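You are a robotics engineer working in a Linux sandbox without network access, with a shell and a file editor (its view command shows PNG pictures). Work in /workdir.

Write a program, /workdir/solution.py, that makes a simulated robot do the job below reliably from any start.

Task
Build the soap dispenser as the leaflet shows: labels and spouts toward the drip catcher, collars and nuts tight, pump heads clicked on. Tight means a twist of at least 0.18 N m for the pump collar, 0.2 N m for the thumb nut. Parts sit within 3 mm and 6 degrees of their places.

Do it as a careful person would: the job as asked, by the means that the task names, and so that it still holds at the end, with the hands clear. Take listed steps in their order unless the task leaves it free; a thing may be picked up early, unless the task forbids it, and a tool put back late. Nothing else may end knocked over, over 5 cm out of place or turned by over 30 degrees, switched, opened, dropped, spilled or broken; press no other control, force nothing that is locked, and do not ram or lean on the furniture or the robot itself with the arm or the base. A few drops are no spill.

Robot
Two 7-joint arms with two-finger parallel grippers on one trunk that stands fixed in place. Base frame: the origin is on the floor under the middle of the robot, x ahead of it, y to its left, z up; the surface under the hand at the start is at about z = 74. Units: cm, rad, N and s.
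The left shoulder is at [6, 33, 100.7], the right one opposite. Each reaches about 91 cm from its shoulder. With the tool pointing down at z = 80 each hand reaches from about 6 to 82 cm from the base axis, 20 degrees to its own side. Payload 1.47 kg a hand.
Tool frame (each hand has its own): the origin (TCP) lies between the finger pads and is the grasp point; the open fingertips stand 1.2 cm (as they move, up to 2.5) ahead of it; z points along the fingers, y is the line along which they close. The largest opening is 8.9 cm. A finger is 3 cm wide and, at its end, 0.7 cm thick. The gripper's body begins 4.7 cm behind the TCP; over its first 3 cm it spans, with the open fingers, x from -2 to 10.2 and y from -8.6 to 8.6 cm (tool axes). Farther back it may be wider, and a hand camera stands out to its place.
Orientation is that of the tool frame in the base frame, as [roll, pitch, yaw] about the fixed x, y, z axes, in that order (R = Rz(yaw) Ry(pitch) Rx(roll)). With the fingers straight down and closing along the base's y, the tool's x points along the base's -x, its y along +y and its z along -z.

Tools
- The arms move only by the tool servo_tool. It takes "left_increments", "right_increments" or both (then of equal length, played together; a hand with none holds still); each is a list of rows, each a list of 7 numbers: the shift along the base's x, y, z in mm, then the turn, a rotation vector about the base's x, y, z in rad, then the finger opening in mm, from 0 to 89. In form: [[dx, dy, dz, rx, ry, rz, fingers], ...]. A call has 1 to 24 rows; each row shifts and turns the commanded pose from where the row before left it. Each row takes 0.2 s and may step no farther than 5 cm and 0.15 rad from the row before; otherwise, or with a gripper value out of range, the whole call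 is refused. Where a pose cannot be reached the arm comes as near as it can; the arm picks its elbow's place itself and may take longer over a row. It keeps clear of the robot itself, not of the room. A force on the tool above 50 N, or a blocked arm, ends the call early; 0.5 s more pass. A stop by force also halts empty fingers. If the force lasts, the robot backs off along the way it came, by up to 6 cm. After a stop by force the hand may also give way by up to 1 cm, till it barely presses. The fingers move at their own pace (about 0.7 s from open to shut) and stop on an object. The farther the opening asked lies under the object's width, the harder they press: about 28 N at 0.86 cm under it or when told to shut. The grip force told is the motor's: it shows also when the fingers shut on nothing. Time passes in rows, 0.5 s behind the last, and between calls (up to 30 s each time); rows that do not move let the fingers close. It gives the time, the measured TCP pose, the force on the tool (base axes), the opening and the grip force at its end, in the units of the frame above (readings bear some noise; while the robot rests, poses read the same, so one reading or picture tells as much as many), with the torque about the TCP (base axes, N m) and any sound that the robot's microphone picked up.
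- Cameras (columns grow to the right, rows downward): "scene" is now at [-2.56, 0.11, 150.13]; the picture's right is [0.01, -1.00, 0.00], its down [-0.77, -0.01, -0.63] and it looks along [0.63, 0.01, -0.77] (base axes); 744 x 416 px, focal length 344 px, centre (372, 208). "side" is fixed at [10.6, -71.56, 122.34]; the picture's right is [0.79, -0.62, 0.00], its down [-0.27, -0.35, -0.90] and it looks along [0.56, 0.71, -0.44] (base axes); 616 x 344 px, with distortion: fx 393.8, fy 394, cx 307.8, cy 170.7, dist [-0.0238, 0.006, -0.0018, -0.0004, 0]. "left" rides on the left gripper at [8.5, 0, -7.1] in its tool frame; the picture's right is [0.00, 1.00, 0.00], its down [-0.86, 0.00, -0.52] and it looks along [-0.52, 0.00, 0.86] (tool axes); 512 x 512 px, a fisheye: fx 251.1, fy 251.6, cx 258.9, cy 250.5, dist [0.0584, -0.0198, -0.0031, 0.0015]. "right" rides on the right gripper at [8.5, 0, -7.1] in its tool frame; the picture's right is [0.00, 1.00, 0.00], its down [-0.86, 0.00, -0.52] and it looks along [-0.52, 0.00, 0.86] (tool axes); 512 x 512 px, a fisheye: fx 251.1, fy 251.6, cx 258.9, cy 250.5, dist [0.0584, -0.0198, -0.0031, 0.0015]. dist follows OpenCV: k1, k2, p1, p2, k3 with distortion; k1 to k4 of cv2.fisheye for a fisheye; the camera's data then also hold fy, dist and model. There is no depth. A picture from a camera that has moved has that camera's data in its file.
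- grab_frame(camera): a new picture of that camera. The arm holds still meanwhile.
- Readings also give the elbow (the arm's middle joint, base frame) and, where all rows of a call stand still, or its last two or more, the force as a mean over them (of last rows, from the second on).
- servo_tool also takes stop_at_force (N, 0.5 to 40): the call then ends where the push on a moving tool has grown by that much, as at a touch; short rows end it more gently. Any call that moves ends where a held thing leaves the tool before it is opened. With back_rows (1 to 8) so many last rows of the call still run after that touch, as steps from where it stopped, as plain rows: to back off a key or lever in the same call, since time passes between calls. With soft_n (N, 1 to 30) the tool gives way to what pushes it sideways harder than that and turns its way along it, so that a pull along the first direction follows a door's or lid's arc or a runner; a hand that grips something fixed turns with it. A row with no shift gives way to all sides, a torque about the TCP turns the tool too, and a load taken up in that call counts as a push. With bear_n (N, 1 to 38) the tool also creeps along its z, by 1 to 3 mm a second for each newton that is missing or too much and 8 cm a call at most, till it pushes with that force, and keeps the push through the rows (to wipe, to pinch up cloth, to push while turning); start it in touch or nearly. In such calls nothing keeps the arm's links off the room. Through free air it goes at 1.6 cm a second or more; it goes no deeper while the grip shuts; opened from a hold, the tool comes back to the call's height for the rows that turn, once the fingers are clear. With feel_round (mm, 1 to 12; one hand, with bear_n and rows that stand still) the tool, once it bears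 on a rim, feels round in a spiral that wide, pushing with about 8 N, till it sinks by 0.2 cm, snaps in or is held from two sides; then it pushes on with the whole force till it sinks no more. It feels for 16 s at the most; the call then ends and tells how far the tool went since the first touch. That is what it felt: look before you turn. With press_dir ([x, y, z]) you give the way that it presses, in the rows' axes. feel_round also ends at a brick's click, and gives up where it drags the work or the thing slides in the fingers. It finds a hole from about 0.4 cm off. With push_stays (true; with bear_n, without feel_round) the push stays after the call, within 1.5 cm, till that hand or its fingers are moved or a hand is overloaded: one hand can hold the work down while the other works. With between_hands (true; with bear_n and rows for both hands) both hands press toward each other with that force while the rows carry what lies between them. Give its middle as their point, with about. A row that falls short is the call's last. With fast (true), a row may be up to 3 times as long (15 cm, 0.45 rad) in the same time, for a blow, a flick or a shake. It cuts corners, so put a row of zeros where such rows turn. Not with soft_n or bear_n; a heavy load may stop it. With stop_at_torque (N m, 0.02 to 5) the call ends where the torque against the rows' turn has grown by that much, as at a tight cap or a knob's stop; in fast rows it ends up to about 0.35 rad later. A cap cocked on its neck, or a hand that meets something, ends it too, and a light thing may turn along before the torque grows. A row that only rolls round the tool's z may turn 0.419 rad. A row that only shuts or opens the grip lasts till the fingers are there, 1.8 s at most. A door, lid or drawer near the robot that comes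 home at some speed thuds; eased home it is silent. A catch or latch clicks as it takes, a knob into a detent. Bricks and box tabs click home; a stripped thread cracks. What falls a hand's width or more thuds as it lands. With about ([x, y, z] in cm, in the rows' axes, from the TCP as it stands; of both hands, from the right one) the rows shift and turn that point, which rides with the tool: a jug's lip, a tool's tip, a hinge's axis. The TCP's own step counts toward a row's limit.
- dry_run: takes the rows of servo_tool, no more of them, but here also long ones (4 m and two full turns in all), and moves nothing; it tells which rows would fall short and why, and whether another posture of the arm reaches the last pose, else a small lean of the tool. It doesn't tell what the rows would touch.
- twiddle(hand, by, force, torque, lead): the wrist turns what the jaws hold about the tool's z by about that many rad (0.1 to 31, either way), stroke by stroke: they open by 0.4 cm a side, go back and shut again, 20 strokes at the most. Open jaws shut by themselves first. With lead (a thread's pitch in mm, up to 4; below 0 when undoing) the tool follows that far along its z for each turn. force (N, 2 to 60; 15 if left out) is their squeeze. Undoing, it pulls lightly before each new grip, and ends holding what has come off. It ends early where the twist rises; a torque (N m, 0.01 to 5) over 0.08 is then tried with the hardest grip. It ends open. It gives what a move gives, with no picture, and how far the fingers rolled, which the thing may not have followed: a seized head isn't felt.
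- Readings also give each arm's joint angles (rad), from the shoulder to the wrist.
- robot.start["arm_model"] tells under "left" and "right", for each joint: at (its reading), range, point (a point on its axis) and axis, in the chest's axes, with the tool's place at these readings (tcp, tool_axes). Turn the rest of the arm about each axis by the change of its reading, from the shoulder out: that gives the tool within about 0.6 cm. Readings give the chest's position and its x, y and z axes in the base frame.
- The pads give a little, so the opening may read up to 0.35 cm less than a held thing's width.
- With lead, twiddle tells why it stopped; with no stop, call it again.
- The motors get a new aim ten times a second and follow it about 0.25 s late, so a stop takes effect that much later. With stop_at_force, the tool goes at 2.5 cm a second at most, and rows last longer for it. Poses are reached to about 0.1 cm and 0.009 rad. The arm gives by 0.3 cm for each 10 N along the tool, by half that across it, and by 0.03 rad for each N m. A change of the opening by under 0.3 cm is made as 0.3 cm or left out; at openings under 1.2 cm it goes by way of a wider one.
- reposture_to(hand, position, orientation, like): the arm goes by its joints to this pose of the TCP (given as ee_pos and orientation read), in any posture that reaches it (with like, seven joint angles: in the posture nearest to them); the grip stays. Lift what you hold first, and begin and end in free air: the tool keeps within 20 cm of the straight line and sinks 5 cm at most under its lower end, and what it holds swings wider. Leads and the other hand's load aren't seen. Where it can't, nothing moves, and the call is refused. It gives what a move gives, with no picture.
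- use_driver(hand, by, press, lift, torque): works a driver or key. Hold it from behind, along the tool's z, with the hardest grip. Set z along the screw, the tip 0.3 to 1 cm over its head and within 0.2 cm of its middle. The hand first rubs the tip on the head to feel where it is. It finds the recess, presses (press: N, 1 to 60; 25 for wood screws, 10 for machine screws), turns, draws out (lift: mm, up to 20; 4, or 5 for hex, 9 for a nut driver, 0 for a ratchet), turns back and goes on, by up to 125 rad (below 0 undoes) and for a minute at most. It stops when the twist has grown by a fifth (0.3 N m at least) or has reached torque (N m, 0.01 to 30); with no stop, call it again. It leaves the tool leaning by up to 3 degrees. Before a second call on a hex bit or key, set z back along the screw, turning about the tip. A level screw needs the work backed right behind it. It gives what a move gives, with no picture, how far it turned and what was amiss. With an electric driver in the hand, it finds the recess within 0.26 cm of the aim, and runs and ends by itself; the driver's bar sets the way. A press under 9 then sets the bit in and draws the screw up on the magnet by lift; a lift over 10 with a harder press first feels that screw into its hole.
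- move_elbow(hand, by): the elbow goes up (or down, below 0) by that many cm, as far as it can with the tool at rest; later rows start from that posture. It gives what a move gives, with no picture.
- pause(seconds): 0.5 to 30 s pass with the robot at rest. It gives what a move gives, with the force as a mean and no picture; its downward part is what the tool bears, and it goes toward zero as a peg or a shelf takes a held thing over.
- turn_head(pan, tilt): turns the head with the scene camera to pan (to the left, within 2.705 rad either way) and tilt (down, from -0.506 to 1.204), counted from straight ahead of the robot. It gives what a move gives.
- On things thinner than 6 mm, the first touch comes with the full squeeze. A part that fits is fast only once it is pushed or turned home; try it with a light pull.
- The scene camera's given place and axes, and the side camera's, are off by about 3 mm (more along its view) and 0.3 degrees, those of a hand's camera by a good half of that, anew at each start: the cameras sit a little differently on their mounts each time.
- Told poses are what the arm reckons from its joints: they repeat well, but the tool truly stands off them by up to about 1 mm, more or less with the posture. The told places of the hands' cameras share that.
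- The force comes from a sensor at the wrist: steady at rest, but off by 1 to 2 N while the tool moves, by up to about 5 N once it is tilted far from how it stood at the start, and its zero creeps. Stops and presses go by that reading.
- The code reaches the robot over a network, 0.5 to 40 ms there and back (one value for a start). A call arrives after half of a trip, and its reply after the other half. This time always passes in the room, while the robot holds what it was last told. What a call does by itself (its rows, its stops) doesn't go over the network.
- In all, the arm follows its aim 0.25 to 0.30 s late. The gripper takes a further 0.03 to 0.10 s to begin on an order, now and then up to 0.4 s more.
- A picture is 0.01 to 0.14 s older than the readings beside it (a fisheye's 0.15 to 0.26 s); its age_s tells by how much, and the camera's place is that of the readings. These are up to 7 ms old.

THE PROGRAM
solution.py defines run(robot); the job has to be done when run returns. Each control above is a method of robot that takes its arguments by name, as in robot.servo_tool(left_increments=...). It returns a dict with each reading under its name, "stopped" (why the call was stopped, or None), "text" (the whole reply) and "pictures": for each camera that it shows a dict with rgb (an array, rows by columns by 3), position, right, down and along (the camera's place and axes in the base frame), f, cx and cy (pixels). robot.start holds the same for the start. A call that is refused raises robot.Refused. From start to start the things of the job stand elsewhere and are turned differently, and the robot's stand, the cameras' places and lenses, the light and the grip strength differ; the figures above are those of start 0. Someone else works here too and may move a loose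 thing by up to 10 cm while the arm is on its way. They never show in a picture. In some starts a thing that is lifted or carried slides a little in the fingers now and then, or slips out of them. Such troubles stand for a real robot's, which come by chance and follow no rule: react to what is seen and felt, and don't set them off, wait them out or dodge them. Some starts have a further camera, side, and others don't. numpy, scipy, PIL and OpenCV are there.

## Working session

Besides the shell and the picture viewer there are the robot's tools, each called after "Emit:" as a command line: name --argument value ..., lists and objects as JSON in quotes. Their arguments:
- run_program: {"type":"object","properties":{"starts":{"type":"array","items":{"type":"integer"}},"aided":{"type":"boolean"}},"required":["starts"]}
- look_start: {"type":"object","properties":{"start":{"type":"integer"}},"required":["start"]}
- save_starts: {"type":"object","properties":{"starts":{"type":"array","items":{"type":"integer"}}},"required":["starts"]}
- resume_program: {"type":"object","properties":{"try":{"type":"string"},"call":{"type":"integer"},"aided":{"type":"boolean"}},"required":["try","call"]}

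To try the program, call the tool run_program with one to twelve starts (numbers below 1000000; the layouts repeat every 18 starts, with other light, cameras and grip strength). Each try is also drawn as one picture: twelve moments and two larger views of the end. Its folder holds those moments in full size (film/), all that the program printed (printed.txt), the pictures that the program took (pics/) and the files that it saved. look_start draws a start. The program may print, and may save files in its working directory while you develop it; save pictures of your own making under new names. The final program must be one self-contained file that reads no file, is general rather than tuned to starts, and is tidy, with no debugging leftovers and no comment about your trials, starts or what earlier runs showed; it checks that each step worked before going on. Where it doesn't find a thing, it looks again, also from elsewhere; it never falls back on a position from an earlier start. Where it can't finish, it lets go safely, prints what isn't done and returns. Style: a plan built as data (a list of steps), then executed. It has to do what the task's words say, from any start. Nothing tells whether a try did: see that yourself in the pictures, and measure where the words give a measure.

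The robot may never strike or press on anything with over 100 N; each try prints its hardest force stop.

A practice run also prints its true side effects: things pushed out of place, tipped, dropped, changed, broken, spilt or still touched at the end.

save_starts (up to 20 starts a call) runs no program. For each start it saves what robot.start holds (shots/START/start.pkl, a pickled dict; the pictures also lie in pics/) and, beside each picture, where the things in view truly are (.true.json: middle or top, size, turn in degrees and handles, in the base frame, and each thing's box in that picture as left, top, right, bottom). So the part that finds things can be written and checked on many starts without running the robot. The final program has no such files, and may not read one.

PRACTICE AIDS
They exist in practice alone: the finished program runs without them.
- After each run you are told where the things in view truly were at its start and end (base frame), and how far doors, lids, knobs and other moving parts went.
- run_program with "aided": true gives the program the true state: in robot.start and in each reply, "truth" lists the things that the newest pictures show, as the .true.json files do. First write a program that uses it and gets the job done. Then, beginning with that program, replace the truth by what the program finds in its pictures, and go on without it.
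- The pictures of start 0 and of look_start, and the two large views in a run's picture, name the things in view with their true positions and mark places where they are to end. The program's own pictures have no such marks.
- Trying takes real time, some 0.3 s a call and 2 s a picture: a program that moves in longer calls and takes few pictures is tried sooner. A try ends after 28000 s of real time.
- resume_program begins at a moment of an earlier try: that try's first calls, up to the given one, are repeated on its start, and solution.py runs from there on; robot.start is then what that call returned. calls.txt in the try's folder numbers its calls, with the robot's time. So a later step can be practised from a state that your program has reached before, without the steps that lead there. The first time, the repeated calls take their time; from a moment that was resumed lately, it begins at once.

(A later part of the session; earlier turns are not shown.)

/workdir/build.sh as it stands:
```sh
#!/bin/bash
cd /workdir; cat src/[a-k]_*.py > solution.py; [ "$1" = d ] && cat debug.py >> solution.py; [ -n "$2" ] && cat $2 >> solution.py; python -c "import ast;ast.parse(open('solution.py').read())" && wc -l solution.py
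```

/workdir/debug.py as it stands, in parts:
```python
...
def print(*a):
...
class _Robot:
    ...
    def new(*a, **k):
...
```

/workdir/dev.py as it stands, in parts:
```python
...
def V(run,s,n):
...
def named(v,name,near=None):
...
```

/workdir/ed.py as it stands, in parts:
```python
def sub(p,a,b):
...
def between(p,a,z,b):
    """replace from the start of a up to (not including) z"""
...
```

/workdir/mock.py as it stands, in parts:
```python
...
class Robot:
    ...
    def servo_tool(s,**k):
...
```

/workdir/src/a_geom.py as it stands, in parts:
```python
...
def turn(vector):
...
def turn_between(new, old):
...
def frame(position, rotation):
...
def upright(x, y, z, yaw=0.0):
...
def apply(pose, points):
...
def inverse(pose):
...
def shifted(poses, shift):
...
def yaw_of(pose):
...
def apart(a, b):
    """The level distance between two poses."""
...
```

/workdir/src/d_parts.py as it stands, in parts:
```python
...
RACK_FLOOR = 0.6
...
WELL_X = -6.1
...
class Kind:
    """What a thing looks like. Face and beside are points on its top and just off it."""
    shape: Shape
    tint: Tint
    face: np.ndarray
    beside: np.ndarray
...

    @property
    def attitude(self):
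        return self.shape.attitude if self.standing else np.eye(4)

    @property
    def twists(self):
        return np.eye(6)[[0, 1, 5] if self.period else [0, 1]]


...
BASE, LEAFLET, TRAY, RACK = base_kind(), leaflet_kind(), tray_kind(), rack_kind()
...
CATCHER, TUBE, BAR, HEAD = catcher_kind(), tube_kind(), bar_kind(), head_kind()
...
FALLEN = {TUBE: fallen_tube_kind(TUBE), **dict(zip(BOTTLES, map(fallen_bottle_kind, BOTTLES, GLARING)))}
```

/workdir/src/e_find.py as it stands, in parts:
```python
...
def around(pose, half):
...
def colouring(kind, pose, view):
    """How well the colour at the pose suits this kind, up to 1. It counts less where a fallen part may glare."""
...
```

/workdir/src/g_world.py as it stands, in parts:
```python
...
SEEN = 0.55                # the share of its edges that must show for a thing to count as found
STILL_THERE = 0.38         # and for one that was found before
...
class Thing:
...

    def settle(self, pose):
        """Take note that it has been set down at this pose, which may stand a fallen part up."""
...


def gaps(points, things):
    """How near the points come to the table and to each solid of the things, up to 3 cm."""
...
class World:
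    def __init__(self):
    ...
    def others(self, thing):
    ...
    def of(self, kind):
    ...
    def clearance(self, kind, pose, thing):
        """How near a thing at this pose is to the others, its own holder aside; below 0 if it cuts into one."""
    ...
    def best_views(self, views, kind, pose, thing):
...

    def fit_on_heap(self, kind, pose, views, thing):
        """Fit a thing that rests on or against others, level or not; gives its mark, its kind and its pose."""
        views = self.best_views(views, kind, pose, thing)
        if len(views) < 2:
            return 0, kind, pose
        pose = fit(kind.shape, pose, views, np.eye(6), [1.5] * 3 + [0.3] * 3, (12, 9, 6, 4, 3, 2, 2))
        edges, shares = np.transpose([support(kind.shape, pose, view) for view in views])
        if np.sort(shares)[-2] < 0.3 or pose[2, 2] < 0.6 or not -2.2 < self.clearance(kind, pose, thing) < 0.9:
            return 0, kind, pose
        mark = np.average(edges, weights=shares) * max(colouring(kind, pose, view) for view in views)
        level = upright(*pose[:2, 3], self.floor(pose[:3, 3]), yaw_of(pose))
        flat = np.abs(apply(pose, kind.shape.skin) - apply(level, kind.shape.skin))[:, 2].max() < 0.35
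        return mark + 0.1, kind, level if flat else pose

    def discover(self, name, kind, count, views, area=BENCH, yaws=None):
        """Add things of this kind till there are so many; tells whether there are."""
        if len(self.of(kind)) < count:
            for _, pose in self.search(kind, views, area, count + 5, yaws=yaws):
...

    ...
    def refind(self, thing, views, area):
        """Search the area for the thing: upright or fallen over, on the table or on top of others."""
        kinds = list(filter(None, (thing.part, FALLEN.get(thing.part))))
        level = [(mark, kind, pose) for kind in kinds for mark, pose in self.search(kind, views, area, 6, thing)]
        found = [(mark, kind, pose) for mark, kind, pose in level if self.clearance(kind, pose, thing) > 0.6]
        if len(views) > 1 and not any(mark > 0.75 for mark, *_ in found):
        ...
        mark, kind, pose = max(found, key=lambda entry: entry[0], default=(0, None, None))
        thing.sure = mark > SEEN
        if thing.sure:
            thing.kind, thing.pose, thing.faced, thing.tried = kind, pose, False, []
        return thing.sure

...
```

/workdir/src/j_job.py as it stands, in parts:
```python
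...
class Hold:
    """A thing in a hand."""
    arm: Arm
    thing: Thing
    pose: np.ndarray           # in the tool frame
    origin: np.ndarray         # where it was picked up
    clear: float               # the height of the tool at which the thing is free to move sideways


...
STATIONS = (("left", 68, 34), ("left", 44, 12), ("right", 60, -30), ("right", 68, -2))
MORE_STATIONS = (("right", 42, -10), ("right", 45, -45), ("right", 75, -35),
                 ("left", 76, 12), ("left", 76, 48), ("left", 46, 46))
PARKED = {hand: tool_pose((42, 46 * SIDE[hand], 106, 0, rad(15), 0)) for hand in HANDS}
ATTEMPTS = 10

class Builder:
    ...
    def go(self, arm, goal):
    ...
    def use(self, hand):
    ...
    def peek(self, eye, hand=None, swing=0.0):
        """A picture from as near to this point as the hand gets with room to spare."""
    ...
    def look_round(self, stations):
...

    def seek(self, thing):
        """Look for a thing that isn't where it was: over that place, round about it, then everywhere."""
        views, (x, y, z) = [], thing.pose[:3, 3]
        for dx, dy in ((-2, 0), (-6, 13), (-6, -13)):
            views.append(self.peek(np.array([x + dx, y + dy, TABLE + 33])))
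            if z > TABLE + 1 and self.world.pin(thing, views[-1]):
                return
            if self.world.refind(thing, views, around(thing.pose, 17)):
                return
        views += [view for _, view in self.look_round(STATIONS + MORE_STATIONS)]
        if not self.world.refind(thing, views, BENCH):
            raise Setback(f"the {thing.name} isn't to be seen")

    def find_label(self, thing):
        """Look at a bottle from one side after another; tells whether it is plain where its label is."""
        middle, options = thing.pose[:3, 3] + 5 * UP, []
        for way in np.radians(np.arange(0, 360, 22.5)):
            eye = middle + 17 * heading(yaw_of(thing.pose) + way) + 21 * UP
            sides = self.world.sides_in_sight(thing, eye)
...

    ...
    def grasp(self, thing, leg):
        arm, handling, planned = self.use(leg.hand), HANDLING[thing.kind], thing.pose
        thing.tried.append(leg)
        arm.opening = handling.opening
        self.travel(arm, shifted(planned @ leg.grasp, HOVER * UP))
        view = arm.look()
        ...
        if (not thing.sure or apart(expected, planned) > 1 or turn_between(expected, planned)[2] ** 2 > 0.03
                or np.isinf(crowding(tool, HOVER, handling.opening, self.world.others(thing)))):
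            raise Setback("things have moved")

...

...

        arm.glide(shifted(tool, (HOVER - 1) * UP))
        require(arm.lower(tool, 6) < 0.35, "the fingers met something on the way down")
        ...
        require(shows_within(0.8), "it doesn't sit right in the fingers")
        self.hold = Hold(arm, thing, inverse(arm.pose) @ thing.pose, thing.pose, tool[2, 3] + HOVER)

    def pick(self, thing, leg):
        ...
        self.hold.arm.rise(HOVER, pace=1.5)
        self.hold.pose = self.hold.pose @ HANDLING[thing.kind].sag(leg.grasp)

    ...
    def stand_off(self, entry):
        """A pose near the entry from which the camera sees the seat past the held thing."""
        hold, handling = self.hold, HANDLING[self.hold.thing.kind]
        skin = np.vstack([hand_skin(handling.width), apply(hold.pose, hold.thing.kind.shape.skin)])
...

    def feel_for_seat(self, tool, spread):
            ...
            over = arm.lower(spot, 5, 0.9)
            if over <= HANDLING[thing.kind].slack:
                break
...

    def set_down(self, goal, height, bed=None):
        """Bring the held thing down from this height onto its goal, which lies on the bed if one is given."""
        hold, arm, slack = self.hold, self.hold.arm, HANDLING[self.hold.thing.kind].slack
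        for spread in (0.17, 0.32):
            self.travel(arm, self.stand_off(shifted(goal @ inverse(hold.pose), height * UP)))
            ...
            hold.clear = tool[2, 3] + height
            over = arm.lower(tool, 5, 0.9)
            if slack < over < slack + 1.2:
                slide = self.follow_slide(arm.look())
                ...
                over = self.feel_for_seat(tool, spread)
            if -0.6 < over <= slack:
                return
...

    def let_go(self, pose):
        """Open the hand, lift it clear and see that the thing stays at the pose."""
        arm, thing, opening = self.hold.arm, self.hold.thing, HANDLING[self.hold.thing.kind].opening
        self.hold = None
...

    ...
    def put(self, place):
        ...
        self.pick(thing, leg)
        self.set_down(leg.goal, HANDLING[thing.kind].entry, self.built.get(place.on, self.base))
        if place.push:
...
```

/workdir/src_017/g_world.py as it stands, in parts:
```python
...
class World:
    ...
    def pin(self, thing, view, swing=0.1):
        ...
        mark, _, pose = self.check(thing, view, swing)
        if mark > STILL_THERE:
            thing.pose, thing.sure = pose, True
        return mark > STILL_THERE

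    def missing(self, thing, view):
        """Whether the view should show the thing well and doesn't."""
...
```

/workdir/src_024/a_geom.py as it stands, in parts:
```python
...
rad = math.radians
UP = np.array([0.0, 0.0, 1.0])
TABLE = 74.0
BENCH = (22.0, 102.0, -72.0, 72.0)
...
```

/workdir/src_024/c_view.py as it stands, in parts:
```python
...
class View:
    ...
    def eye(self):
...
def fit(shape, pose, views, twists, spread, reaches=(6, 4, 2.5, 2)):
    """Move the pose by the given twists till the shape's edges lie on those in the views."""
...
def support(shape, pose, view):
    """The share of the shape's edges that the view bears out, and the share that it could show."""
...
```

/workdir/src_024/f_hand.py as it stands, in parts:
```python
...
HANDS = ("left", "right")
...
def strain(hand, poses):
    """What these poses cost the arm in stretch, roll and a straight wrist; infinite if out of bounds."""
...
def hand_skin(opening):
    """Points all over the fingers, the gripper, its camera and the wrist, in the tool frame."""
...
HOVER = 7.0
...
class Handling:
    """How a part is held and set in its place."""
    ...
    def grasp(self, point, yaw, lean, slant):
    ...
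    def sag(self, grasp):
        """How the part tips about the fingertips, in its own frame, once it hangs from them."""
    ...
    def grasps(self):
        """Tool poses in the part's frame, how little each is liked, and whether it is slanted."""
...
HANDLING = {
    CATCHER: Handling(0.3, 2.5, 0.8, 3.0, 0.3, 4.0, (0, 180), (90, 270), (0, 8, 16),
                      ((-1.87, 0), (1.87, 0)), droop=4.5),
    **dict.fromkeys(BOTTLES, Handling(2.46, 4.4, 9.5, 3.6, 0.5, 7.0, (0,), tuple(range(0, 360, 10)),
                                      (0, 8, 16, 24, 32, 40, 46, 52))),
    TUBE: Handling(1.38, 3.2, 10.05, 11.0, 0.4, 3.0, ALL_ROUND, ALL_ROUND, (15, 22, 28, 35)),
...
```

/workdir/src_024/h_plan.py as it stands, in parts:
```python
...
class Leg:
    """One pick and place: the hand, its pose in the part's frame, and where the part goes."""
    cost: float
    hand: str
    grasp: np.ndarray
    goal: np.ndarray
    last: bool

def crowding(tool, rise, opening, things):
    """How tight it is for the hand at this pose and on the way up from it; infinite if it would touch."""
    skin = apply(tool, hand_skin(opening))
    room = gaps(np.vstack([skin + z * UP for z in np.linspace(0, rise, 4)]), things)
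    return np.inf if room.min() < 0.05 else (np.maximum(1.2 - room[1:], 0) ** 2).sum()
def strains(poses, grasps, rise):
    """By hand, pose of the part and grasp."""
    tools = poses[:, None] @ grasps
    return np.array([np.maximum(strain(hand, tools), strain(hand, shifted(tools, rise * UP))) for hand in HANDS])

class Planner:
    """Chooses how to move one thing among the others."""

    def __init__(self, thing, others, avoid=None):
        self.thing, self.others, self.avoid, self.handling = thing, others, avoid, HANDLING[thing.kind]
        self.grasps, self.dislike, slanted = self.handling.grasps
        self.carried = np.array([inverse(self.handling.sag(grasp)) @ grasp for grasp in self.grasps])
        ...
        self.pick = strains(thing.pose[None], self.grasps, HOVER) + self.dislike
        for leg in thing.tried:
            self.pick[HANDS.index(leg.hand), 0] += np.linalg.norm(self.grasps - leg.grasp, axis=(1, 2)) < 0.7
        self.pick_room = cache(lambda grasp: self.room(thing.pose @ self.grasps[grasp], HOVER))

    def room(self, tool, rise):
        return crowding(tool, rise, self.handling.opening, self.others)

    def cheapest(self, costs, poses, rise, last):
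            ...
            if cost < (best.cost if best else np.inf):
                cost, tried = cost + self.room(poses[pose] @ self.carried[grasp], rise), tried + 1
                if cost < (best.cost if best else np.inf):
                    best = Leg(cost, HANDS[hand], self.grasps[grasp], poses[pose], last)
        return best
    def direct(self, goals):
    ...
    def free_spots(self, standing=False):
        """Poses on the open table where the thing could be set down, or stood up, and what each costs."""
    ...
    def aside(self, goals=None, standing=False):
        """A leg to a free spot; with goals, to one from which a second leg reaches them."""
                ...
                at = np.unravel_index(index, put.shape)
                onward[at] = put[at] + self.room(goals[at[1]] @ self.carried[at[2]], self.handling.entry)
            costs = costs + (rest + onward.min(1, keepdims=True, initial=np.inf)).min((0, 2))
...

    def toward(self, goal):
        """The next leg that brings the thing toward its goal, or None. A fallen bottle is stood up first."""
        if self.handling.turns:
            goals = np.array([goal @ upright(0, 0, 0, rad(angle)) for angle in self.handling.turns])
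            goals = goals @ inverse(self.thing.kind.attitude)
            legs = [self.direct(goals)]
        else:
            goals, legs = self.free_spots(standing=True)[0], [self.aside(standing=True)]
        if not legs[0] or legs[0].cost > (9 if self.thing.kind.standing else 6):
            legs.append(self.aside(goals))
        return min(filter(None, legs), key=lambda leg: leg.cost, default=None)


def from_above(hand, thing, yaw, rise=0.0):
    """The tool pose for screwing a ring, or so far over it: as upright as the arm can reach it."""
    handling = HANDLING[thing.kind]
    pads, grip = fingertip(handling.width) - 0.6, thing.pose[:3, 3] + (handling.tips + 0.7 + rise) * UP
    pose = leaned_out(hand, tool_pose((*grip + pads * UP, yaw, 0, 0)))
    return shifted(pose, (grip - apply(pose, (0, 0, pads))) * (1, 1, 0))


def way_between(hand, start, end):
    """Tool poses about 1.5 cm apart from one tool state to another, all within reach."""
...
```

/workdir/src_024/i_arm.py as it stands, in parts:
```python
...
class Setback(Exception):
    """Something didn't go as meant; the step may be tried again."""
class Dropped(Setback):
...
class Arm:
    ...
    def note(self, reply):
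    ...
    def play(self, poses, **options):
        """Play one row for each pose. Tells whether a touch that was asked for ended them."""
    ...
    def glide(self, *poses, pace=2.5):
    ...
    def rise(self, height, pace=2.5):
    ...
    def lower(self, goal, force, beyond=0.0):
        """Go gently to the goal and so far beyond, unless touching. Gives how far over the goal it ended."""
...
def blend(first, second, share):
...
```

```bash
cd /workdir; cat > p3.py <<'E'
from ed import *
between('g','''    def fit_on_heap(''','''    def discover(''','''    def fit_on_heap(self, kind, pose, views, thing):
        """Fit a thing that rests on or against others, level or not; gives its mark, its kind and its pose."""
        views = self.best_views(views, kind, pose, thing)
        if not views:
            return 0, kind, pose
        pose = fit(kind.shape, pose, views, np.eye(6), [1.5] * 3 + [0.3] * 3, (12, 9, 6, 4, 3, 2, 2))
        edges, shares = np.transpose([support(kind.shape, pose, view) for view in views])
        heights, floor = apply(pose, kind.shape.skin)[:, 2], self.floor(pose[:3, 3])
        if (shares.max() < 0.4 or pose[2, 2] < 0.6 or heights.min() < TABLE - 0.9
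                or not -2.2 < self.clearance(kind, pose, thing) < 0.9):
            return 0, kind, pose
        mark = 0.1 + np.average(edges, weights=shares) * max(colouring(kind, pose, view) for view in views)
        if np.abs(heights - floor - kind.shape.skin[:, 2]).max() < 0.35:
            pose = upright(*pose[:2, 3], floor, yaw_of(pose))
        return mark if (shares > 0.3).sum() > 1 else SEEN * min(mark, 1), kind, pose

''')
sub('g','''        """Search the area for the thing: upright or fallen over, on the table or on top of others."""''',
'''        """Search the area for the thing: upright or fallen over, on the table or on top of others.

        Tells whether it is there for sure. If it isn't, its pose may still change to the best guess.
        """''')
sub('g','''        thing.sure = mark > SEEN
        if thing.sure:
            thing.kind, thing.pose, thing.faced, thing.tried = kind, pose, False, []
''','''        if mark > STILL_THERE:
            tried = thing.tried if kind is thing.kind and apart(pose, thing.pose) < 0.5 else []
            thing.kind, thing.pose, thing.faced, thing.tried = kind, pose, False, tried
        thing.sure = mark > SEEN
''')
sub('g','''    def settle(self''','''    @property
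    def heaped(self):
        """Whether it rests on other things rather than on the table, in the tray or in the rack."""
        return self.pose[2, 2] < 0.9999 or self.pose[2, 3] > TABLE + RACK_FLOOR + 0.1

    def settle(self''')
between('j','''    def seek(self''','''    def find_label(''','''    def seek(self, thing):
        """Look for a thing that isn't where it was: round that place, round the best guess, then everywhere."""
        last_known, views = thing.pose, []
        for half in (24, 10):
            guess = thing.pose
            views += [self.peek(np.array([*guess[:2, 3] + offset, TABLE + 32]))
                      for offset in ((-2, 0), (-6, 12), (-6, -12))]
            found = self.world.refind(thing, views[-3:], around(guess, half))
            if found and (not thing.heaped or apart(thing.pose, guess) < 8):
                return
            if thing.pose is guess:
                break
        views += [view for _, view in self.look_round(STATIONS + MORE_STATIONS)]
        if not self.world.refind(thing, views, BENCH):
            thing.pose = last_known
            raise Setback(f"the {thing.name} isn't to be seen")

''')
# handling travels with the leg
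sub('h','''    """One pick and place: the hand, its pose in the part's frame, and where the part goes."""
    cost: float
    hand: str
''','''    """One pick and place: the hand, its pose in the part's frame, and where the part goes."""
    cost: float
    hand: str
    handling: Handling
''')
sub('h','''def crowding(tool, rise, opening, things):
    """How tight it is for the hand at this pose and on the way up from it; infinite if it would touch."""
    skin = apply(tool, hand_skin(opening))
    room = gaps(np.vstack([skin + z * UP for z in np.linspace(0, rise, 4)]), things)''',
'''def crowding(part, grasp, rise, opening, things):
    """How tight it is for the hand on a part at this pose and on the way up from it; infinite if it would touch."""
    skin = apply(grasp, hand_skin(opening))
    room = gaps(apply(part, np.vstack([skin + z * UP for z in np.linspace(0, rise, 4)])), things)''')
sub('h','''    tools = poses[:, None] @ grasps
    return np.array([np.maximum(strain(hand, tools), strain(hand, shifted(tools, rise * UP))) for hand in HANDS])''',
'''    low, high = (poses[:, None] @ shifted(grasps, z * UP) for z in (0, rise))
    return np.array([np.maximum(strain(hand, low), strain(hand, high)) for hand in HANDS])''')
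sub('h','''    def __init__(self, thing, others, avoid=None):
        self.thing, self.others, self.avoid, self.handling = thing, others, avoid, HANDLING[thing.kind]
''','''    def __init__(self, thing, others, avoid=None, handling=None):
        self.thing, self.others, self.avoid, self.handling = thing, others, avoid, handling or HANDLING[thing.kind]
''')
sub('h','''        for leg in thing.tried:
            self.pick''','''        for leg in thing.tried:
            self.pick''')
sub('h','''self.room(thing.pose @ self.grasps[grasp], HOVER))

    def room(self, tool, rise):
        return crowding(tool, rise, self.handling.opening, self.others)''','''self.room(thing.pose, self.grasps[grasp], HOVER))

    def room(self, pose, grasp, rise):
        return crowding(pose, grasp, rise, self.handling.opening, self.others)''')
sub('h','self.room(poses[pose] @ self.carried[grasp], rise)','self.room(poses[pose], self.carried[grasp], rise)')
sub('h','self.room(goals[at[1]] @ self.carried[at[2]], self.handling.entry)','self.room(goals[at[1]], self.carried[at[2]], self.handling.entry)')
sub('h','Leg(cost, HANDS[hand], self.grasps','Leg(cost, HANDS[hand], self.handling, self.grasps')
between('h','''    def toward(self''','''def from_above''','''    def toward(self, goal):
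        """The next leg that brings the thing toward its goal, or None.

        A thing that rests on others goes to the open table first, and a fallen bottle is stood up there.
        """
        thing = self.thing
        if self.handling.turns:
            goals = np.array([goal @ upright(0, 0, 0, rad(angle)) for angle in self.handling.turns])
            goals = goals @ inverse(thing.kind.attitude)
            leg = self.direct(goals)
        else:
            goals, leg = self.free_spots(standing=True)[0], self.aside(standing=True)
        if not leg or thing.heaped or leg.cost > (9 if thing.kind.standing else 6):
            detour = self.aside(goals)
            if detour and (not leg or thing.heaped or detour.cost < leg.cost):
                leg = detour
        if not leg and thing.kind in LAST_RESORT:
            leg = Planner(thing, self.others, handling=LAST_RESORT[thing.kind]).aside()
        return leg


''')
s=open('src/f_hand.py').read()
s+='''LAST_RESORT = {
    CATCHER: replace(HANDLING[CATCHER], headings=(90, 270), leans=(-16, 0, 16), slants=(0, -10, 10),
                     points=tuple(product((-1.87, 1.87), (-4, 0, 4)))),
    **{FALLEN[bottle]: Handling(2.46, 4.4, 1.5, 4.0, 0.6, 3.0, (), (0, 180), (0,), ((6.1, 0),), (0, -15, 15, -30, 30))
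       for bottle in BOTTLES},
}
'''
open('src/f_hand.py','w').write(s)
sub('j','''    thing: Thing
    pose: np.ndarray           # in the tool frame''','''    thing: Thing
    handling: Handling
    pose: np.ndarray           # in the tool frame''')
sub('j','''        arm, handling, planned = self.use(leg.hand), HANDLING[thing.kind], thing.pose''','''        arm, handling, planned = self.use(leg.hand), leg.handling, thing.pose''')
sub('j','shifted(planned @ leg.grasp, HOVER * UP))','planned @ shifted(leg.grasp, HOVER * UP))')
sub('j','crowding(tool, HOVER, handling.opening,','crowding(expected, leg.grasp, HOVER, handling.opening,')
sub('j','arm.glide(shifted(tool, (HOVER - 1) * UP))','arm.glide(expected @ shifted(leg.grasp, (HOVER - 1) * UP))')
sub('j','Hold(arm, thing, inverse','Hold(arm, thing, handling, inverse')
sub('j','HANDLING[thing.kind].sag(leg.grasp)','leg.handling.sag(leg.grasp)')
sub('j','hold, handling = self.hold, HANDLING[self.hold.thing.kind]','hold, handling = self.hold, self.hold.handling')
sub('j','if over <= HANDLING[thing.kind].slack:','if over <= self.hold.handling.slack:')
sub('j','''        hold, arm, slack = self.hold, self.hold.arm, HANDLING[self.hold.thing.kind].slack
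''','''        hold, arm = self.hold, self.hold.arm
        slack, beyond = (hold.handling.slack, 0.9) if bed else (1.3, 1.5)
''')
sub('j','''            over = arm.lower(tool, 5, 0.9)
            if slack''','''            over = arm.lower(tool, 5, beyond)
            if slack''')
sub('j','if -0.6 < over <= slack:','if 0.3 - beyond < over <= slack:')
sub('j','self.hold.arm, self.hold.thing, HANDLING[self.hold.thing.kind].opening','self.hold.arm, self.hold.thing, self.hold.handling.opening')
sub('j','self.set_down(leg.goal, HANDLING[thing.kind].entry,','self.set_down(leg.goal, leg.handling.entry,')
sub('j','ATTEMPTS = 10','ATTEMPTS = 16')
E
python p3.py; grep -n "HANDLING\[" src/[h-k]*.py; cat > t5.py <<'E'
from dev import *
v=V(24,6,17); w=v.world; th=named(v,'catcher'); base=w.of(BASE)[0]
print([(t.name,t.pose[:2,3].round(1),round(math.degrees(yaw_of(t.pose)))) for t in w.things if t.kind in (BASE,BAR)])
for p in (upright(53.84,-5.1,74,0.01),frame((54.05,-5.1,74.45),turn((0,-rad(13),0))),frame((53.8,-5.1,74.45),turn((0,rad(13),0)))):
    th.pose=p; th.sure=True; print(support(CATCHER.shape,fit(CATCHER.shape,p,[v],CATCHER.twists,(.5,.5,.1)),v))
    l=Planner(th,w.others(th)).toward(base.pose@upright(WELL_X,0,1.2)); print(l and (l.cost,l.hand,l.last,l.grasp[:3,3]))
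    bar=w.of(BAR)[0]; l=Planner(bar,w.others(bar),avoid=th).aside(); print('bar',l and (l.cost,l.grasp[:3,3]))
    print('without',Planner(th,[t for t in w.others(th) if t is not bar]).toward(base.pose@upright(WELL_X,0,1.2)) is not None)
v=V(24,9,60)
E
python t5.py; python ev.py 24 9 0 950 | grep -n "80\.\|no hand" | head
```

```text
src/h_plan.py:33:        self.thing, self.others, self.avoid, self.handling = thing, others, avoid, handling or HANDLING[thing.kind]
src/h_plan.py:121:    handling = HANDLING[thing.kind]
src/j_job.py:453:        thing, opening = self.built[place], HANDLING[place.kind].opening
[('base', array([ 64.9, -10. ]), 0), ('lock bar', array([49.1, -5. ]), 3)]
(np.float64(0.7786876573167986), 1.0)
(np.float64(7.1791988782182425), 'left', False, array([-1.445, -0.   ,  3.237]))
bar None
without True
(np.float64(0.6256025947903582), 1.0)
(np.float64(5.318405409008049), 'left', False, array([1.87 , 0.   , 3.249]))
bar None
without True
(np.float64(0.8508565637847154), 1.0)
(np.float64(3.8181570453518257), 'left', False, array([-1.87 ,  0.   ,  3.249]))
bar None
without True
9:v043  refind shampoo FALLEN 2s (63.65,19.16,74.00 y97.4 t0.0) TRUE [63.5, 19.8] z[74.8, 80.6] y-180.0 t92
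11:v054  pin shampoo False m0.38 s0.81 (63.42,19.47,74.00 y96.4 t0.0) TRUE [63.4, 19.7] z[74.8, 80.6] y-180.0 t92
23:v092  refind wash FALLEN 1s (80.43,-6.27,74.00 y-90.9 t0.0) TRUE [80.6, -7.3] z[74.0, 79.4] y23.0 t90
24:v092 ## 695 again: no hand gets at the wash
25:v092 ## 695 again: no hand gets at the wash
26:v092 ## 695 SKIP no hand gets at the wash
28:v097  refind lock bar 9s (62.81,8.92,76.70 y169.0 t15.0) TRUE [62.9, 9.0] z[74.0, 80.2] y-13.0 t166
31:v121 ## 934 again: no hand gets at the thumb nut
32:v121 ## 934 again: no hand gets at the thumb nut
33:v121 ## 934 again: no hand gets at the thumb nut
```

```bash
cd /workdir; cat > drop3.py <<'E'
_DONE = {}; _sd0 = Builder.set_down
def _sd(b, goal, height, bed=None):
    arm, thing = b.hold.arm, b.hold.thing; key = _S['step']; rng = np.random.default_rng(int(abs(arm.aim[0, 3]) * 1000))
    if bed is None or _DONE.get(key, 0) >= 1: return _sd0(b, goal, height, bed)
    _DONE[key] = _DONE.get(key, 0) + 1
    entry = shifted(goal @ inverse(b.hold.pose), height * UP); off = b.stand_off(entry); poses = []
    arm.play = lambda p, **k: poses.extend(p); aim = arm.aim
    b.go(arm, off); del arm.play; arm.aim = aim
    poses = poses[:-2] + [blend(off, entry, s) for s in (0.15, 0.4, 0.65, 0.85, 1, 1)]
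    k = int(rng.integers(max(1, len(poses) - 14), len(poses))); arm.play(poses[:max(0, k - 10)])
    batch = poses[max(0, k - 10):k + 3]; first = k - max(0, k - 10) - 1
    rows = [[*map(float, 10 * (new[:3, 3] - old[:3, 3])), *map(float, turn_between(new, old)), 0.0 if i < first else min(89, 10 * arm.width + 15)] for i, (old, new) in enumerate(zip([arm.aim, *batch], batch))]
    rows += [[0] * 6 + rows[-1][6:]] * 2
    arm.note(b.robot.servo_tool(**{arm.hand + '_increments': rows})); arm.aim = arm.pose; arm.opening = rows[-1][6] / 10
    arm.rise(3); raise Dropped(f'test drop {k - len(poses)}')
Builder.set_down = _sd
_mp0 = make_plan
def make_plan(): return [s for s in _mp0() if s.arguments[0].kind in BOTTLES + (CATCHER, BAR)]
E
./build.sh d drop3.py; python mock.py 0 3 8 | tail -5
```

```text
2109 solution.py
   J7 -2.944115360618264
   rows 1974 calls 208 cpu 7
== start 8
   body wash l cost 3.7 (77,4 y170)->(40,-2 y120) lean 16 roll 2->-24 ASIDE
   rows 2095 calls 218 cpu 10
```

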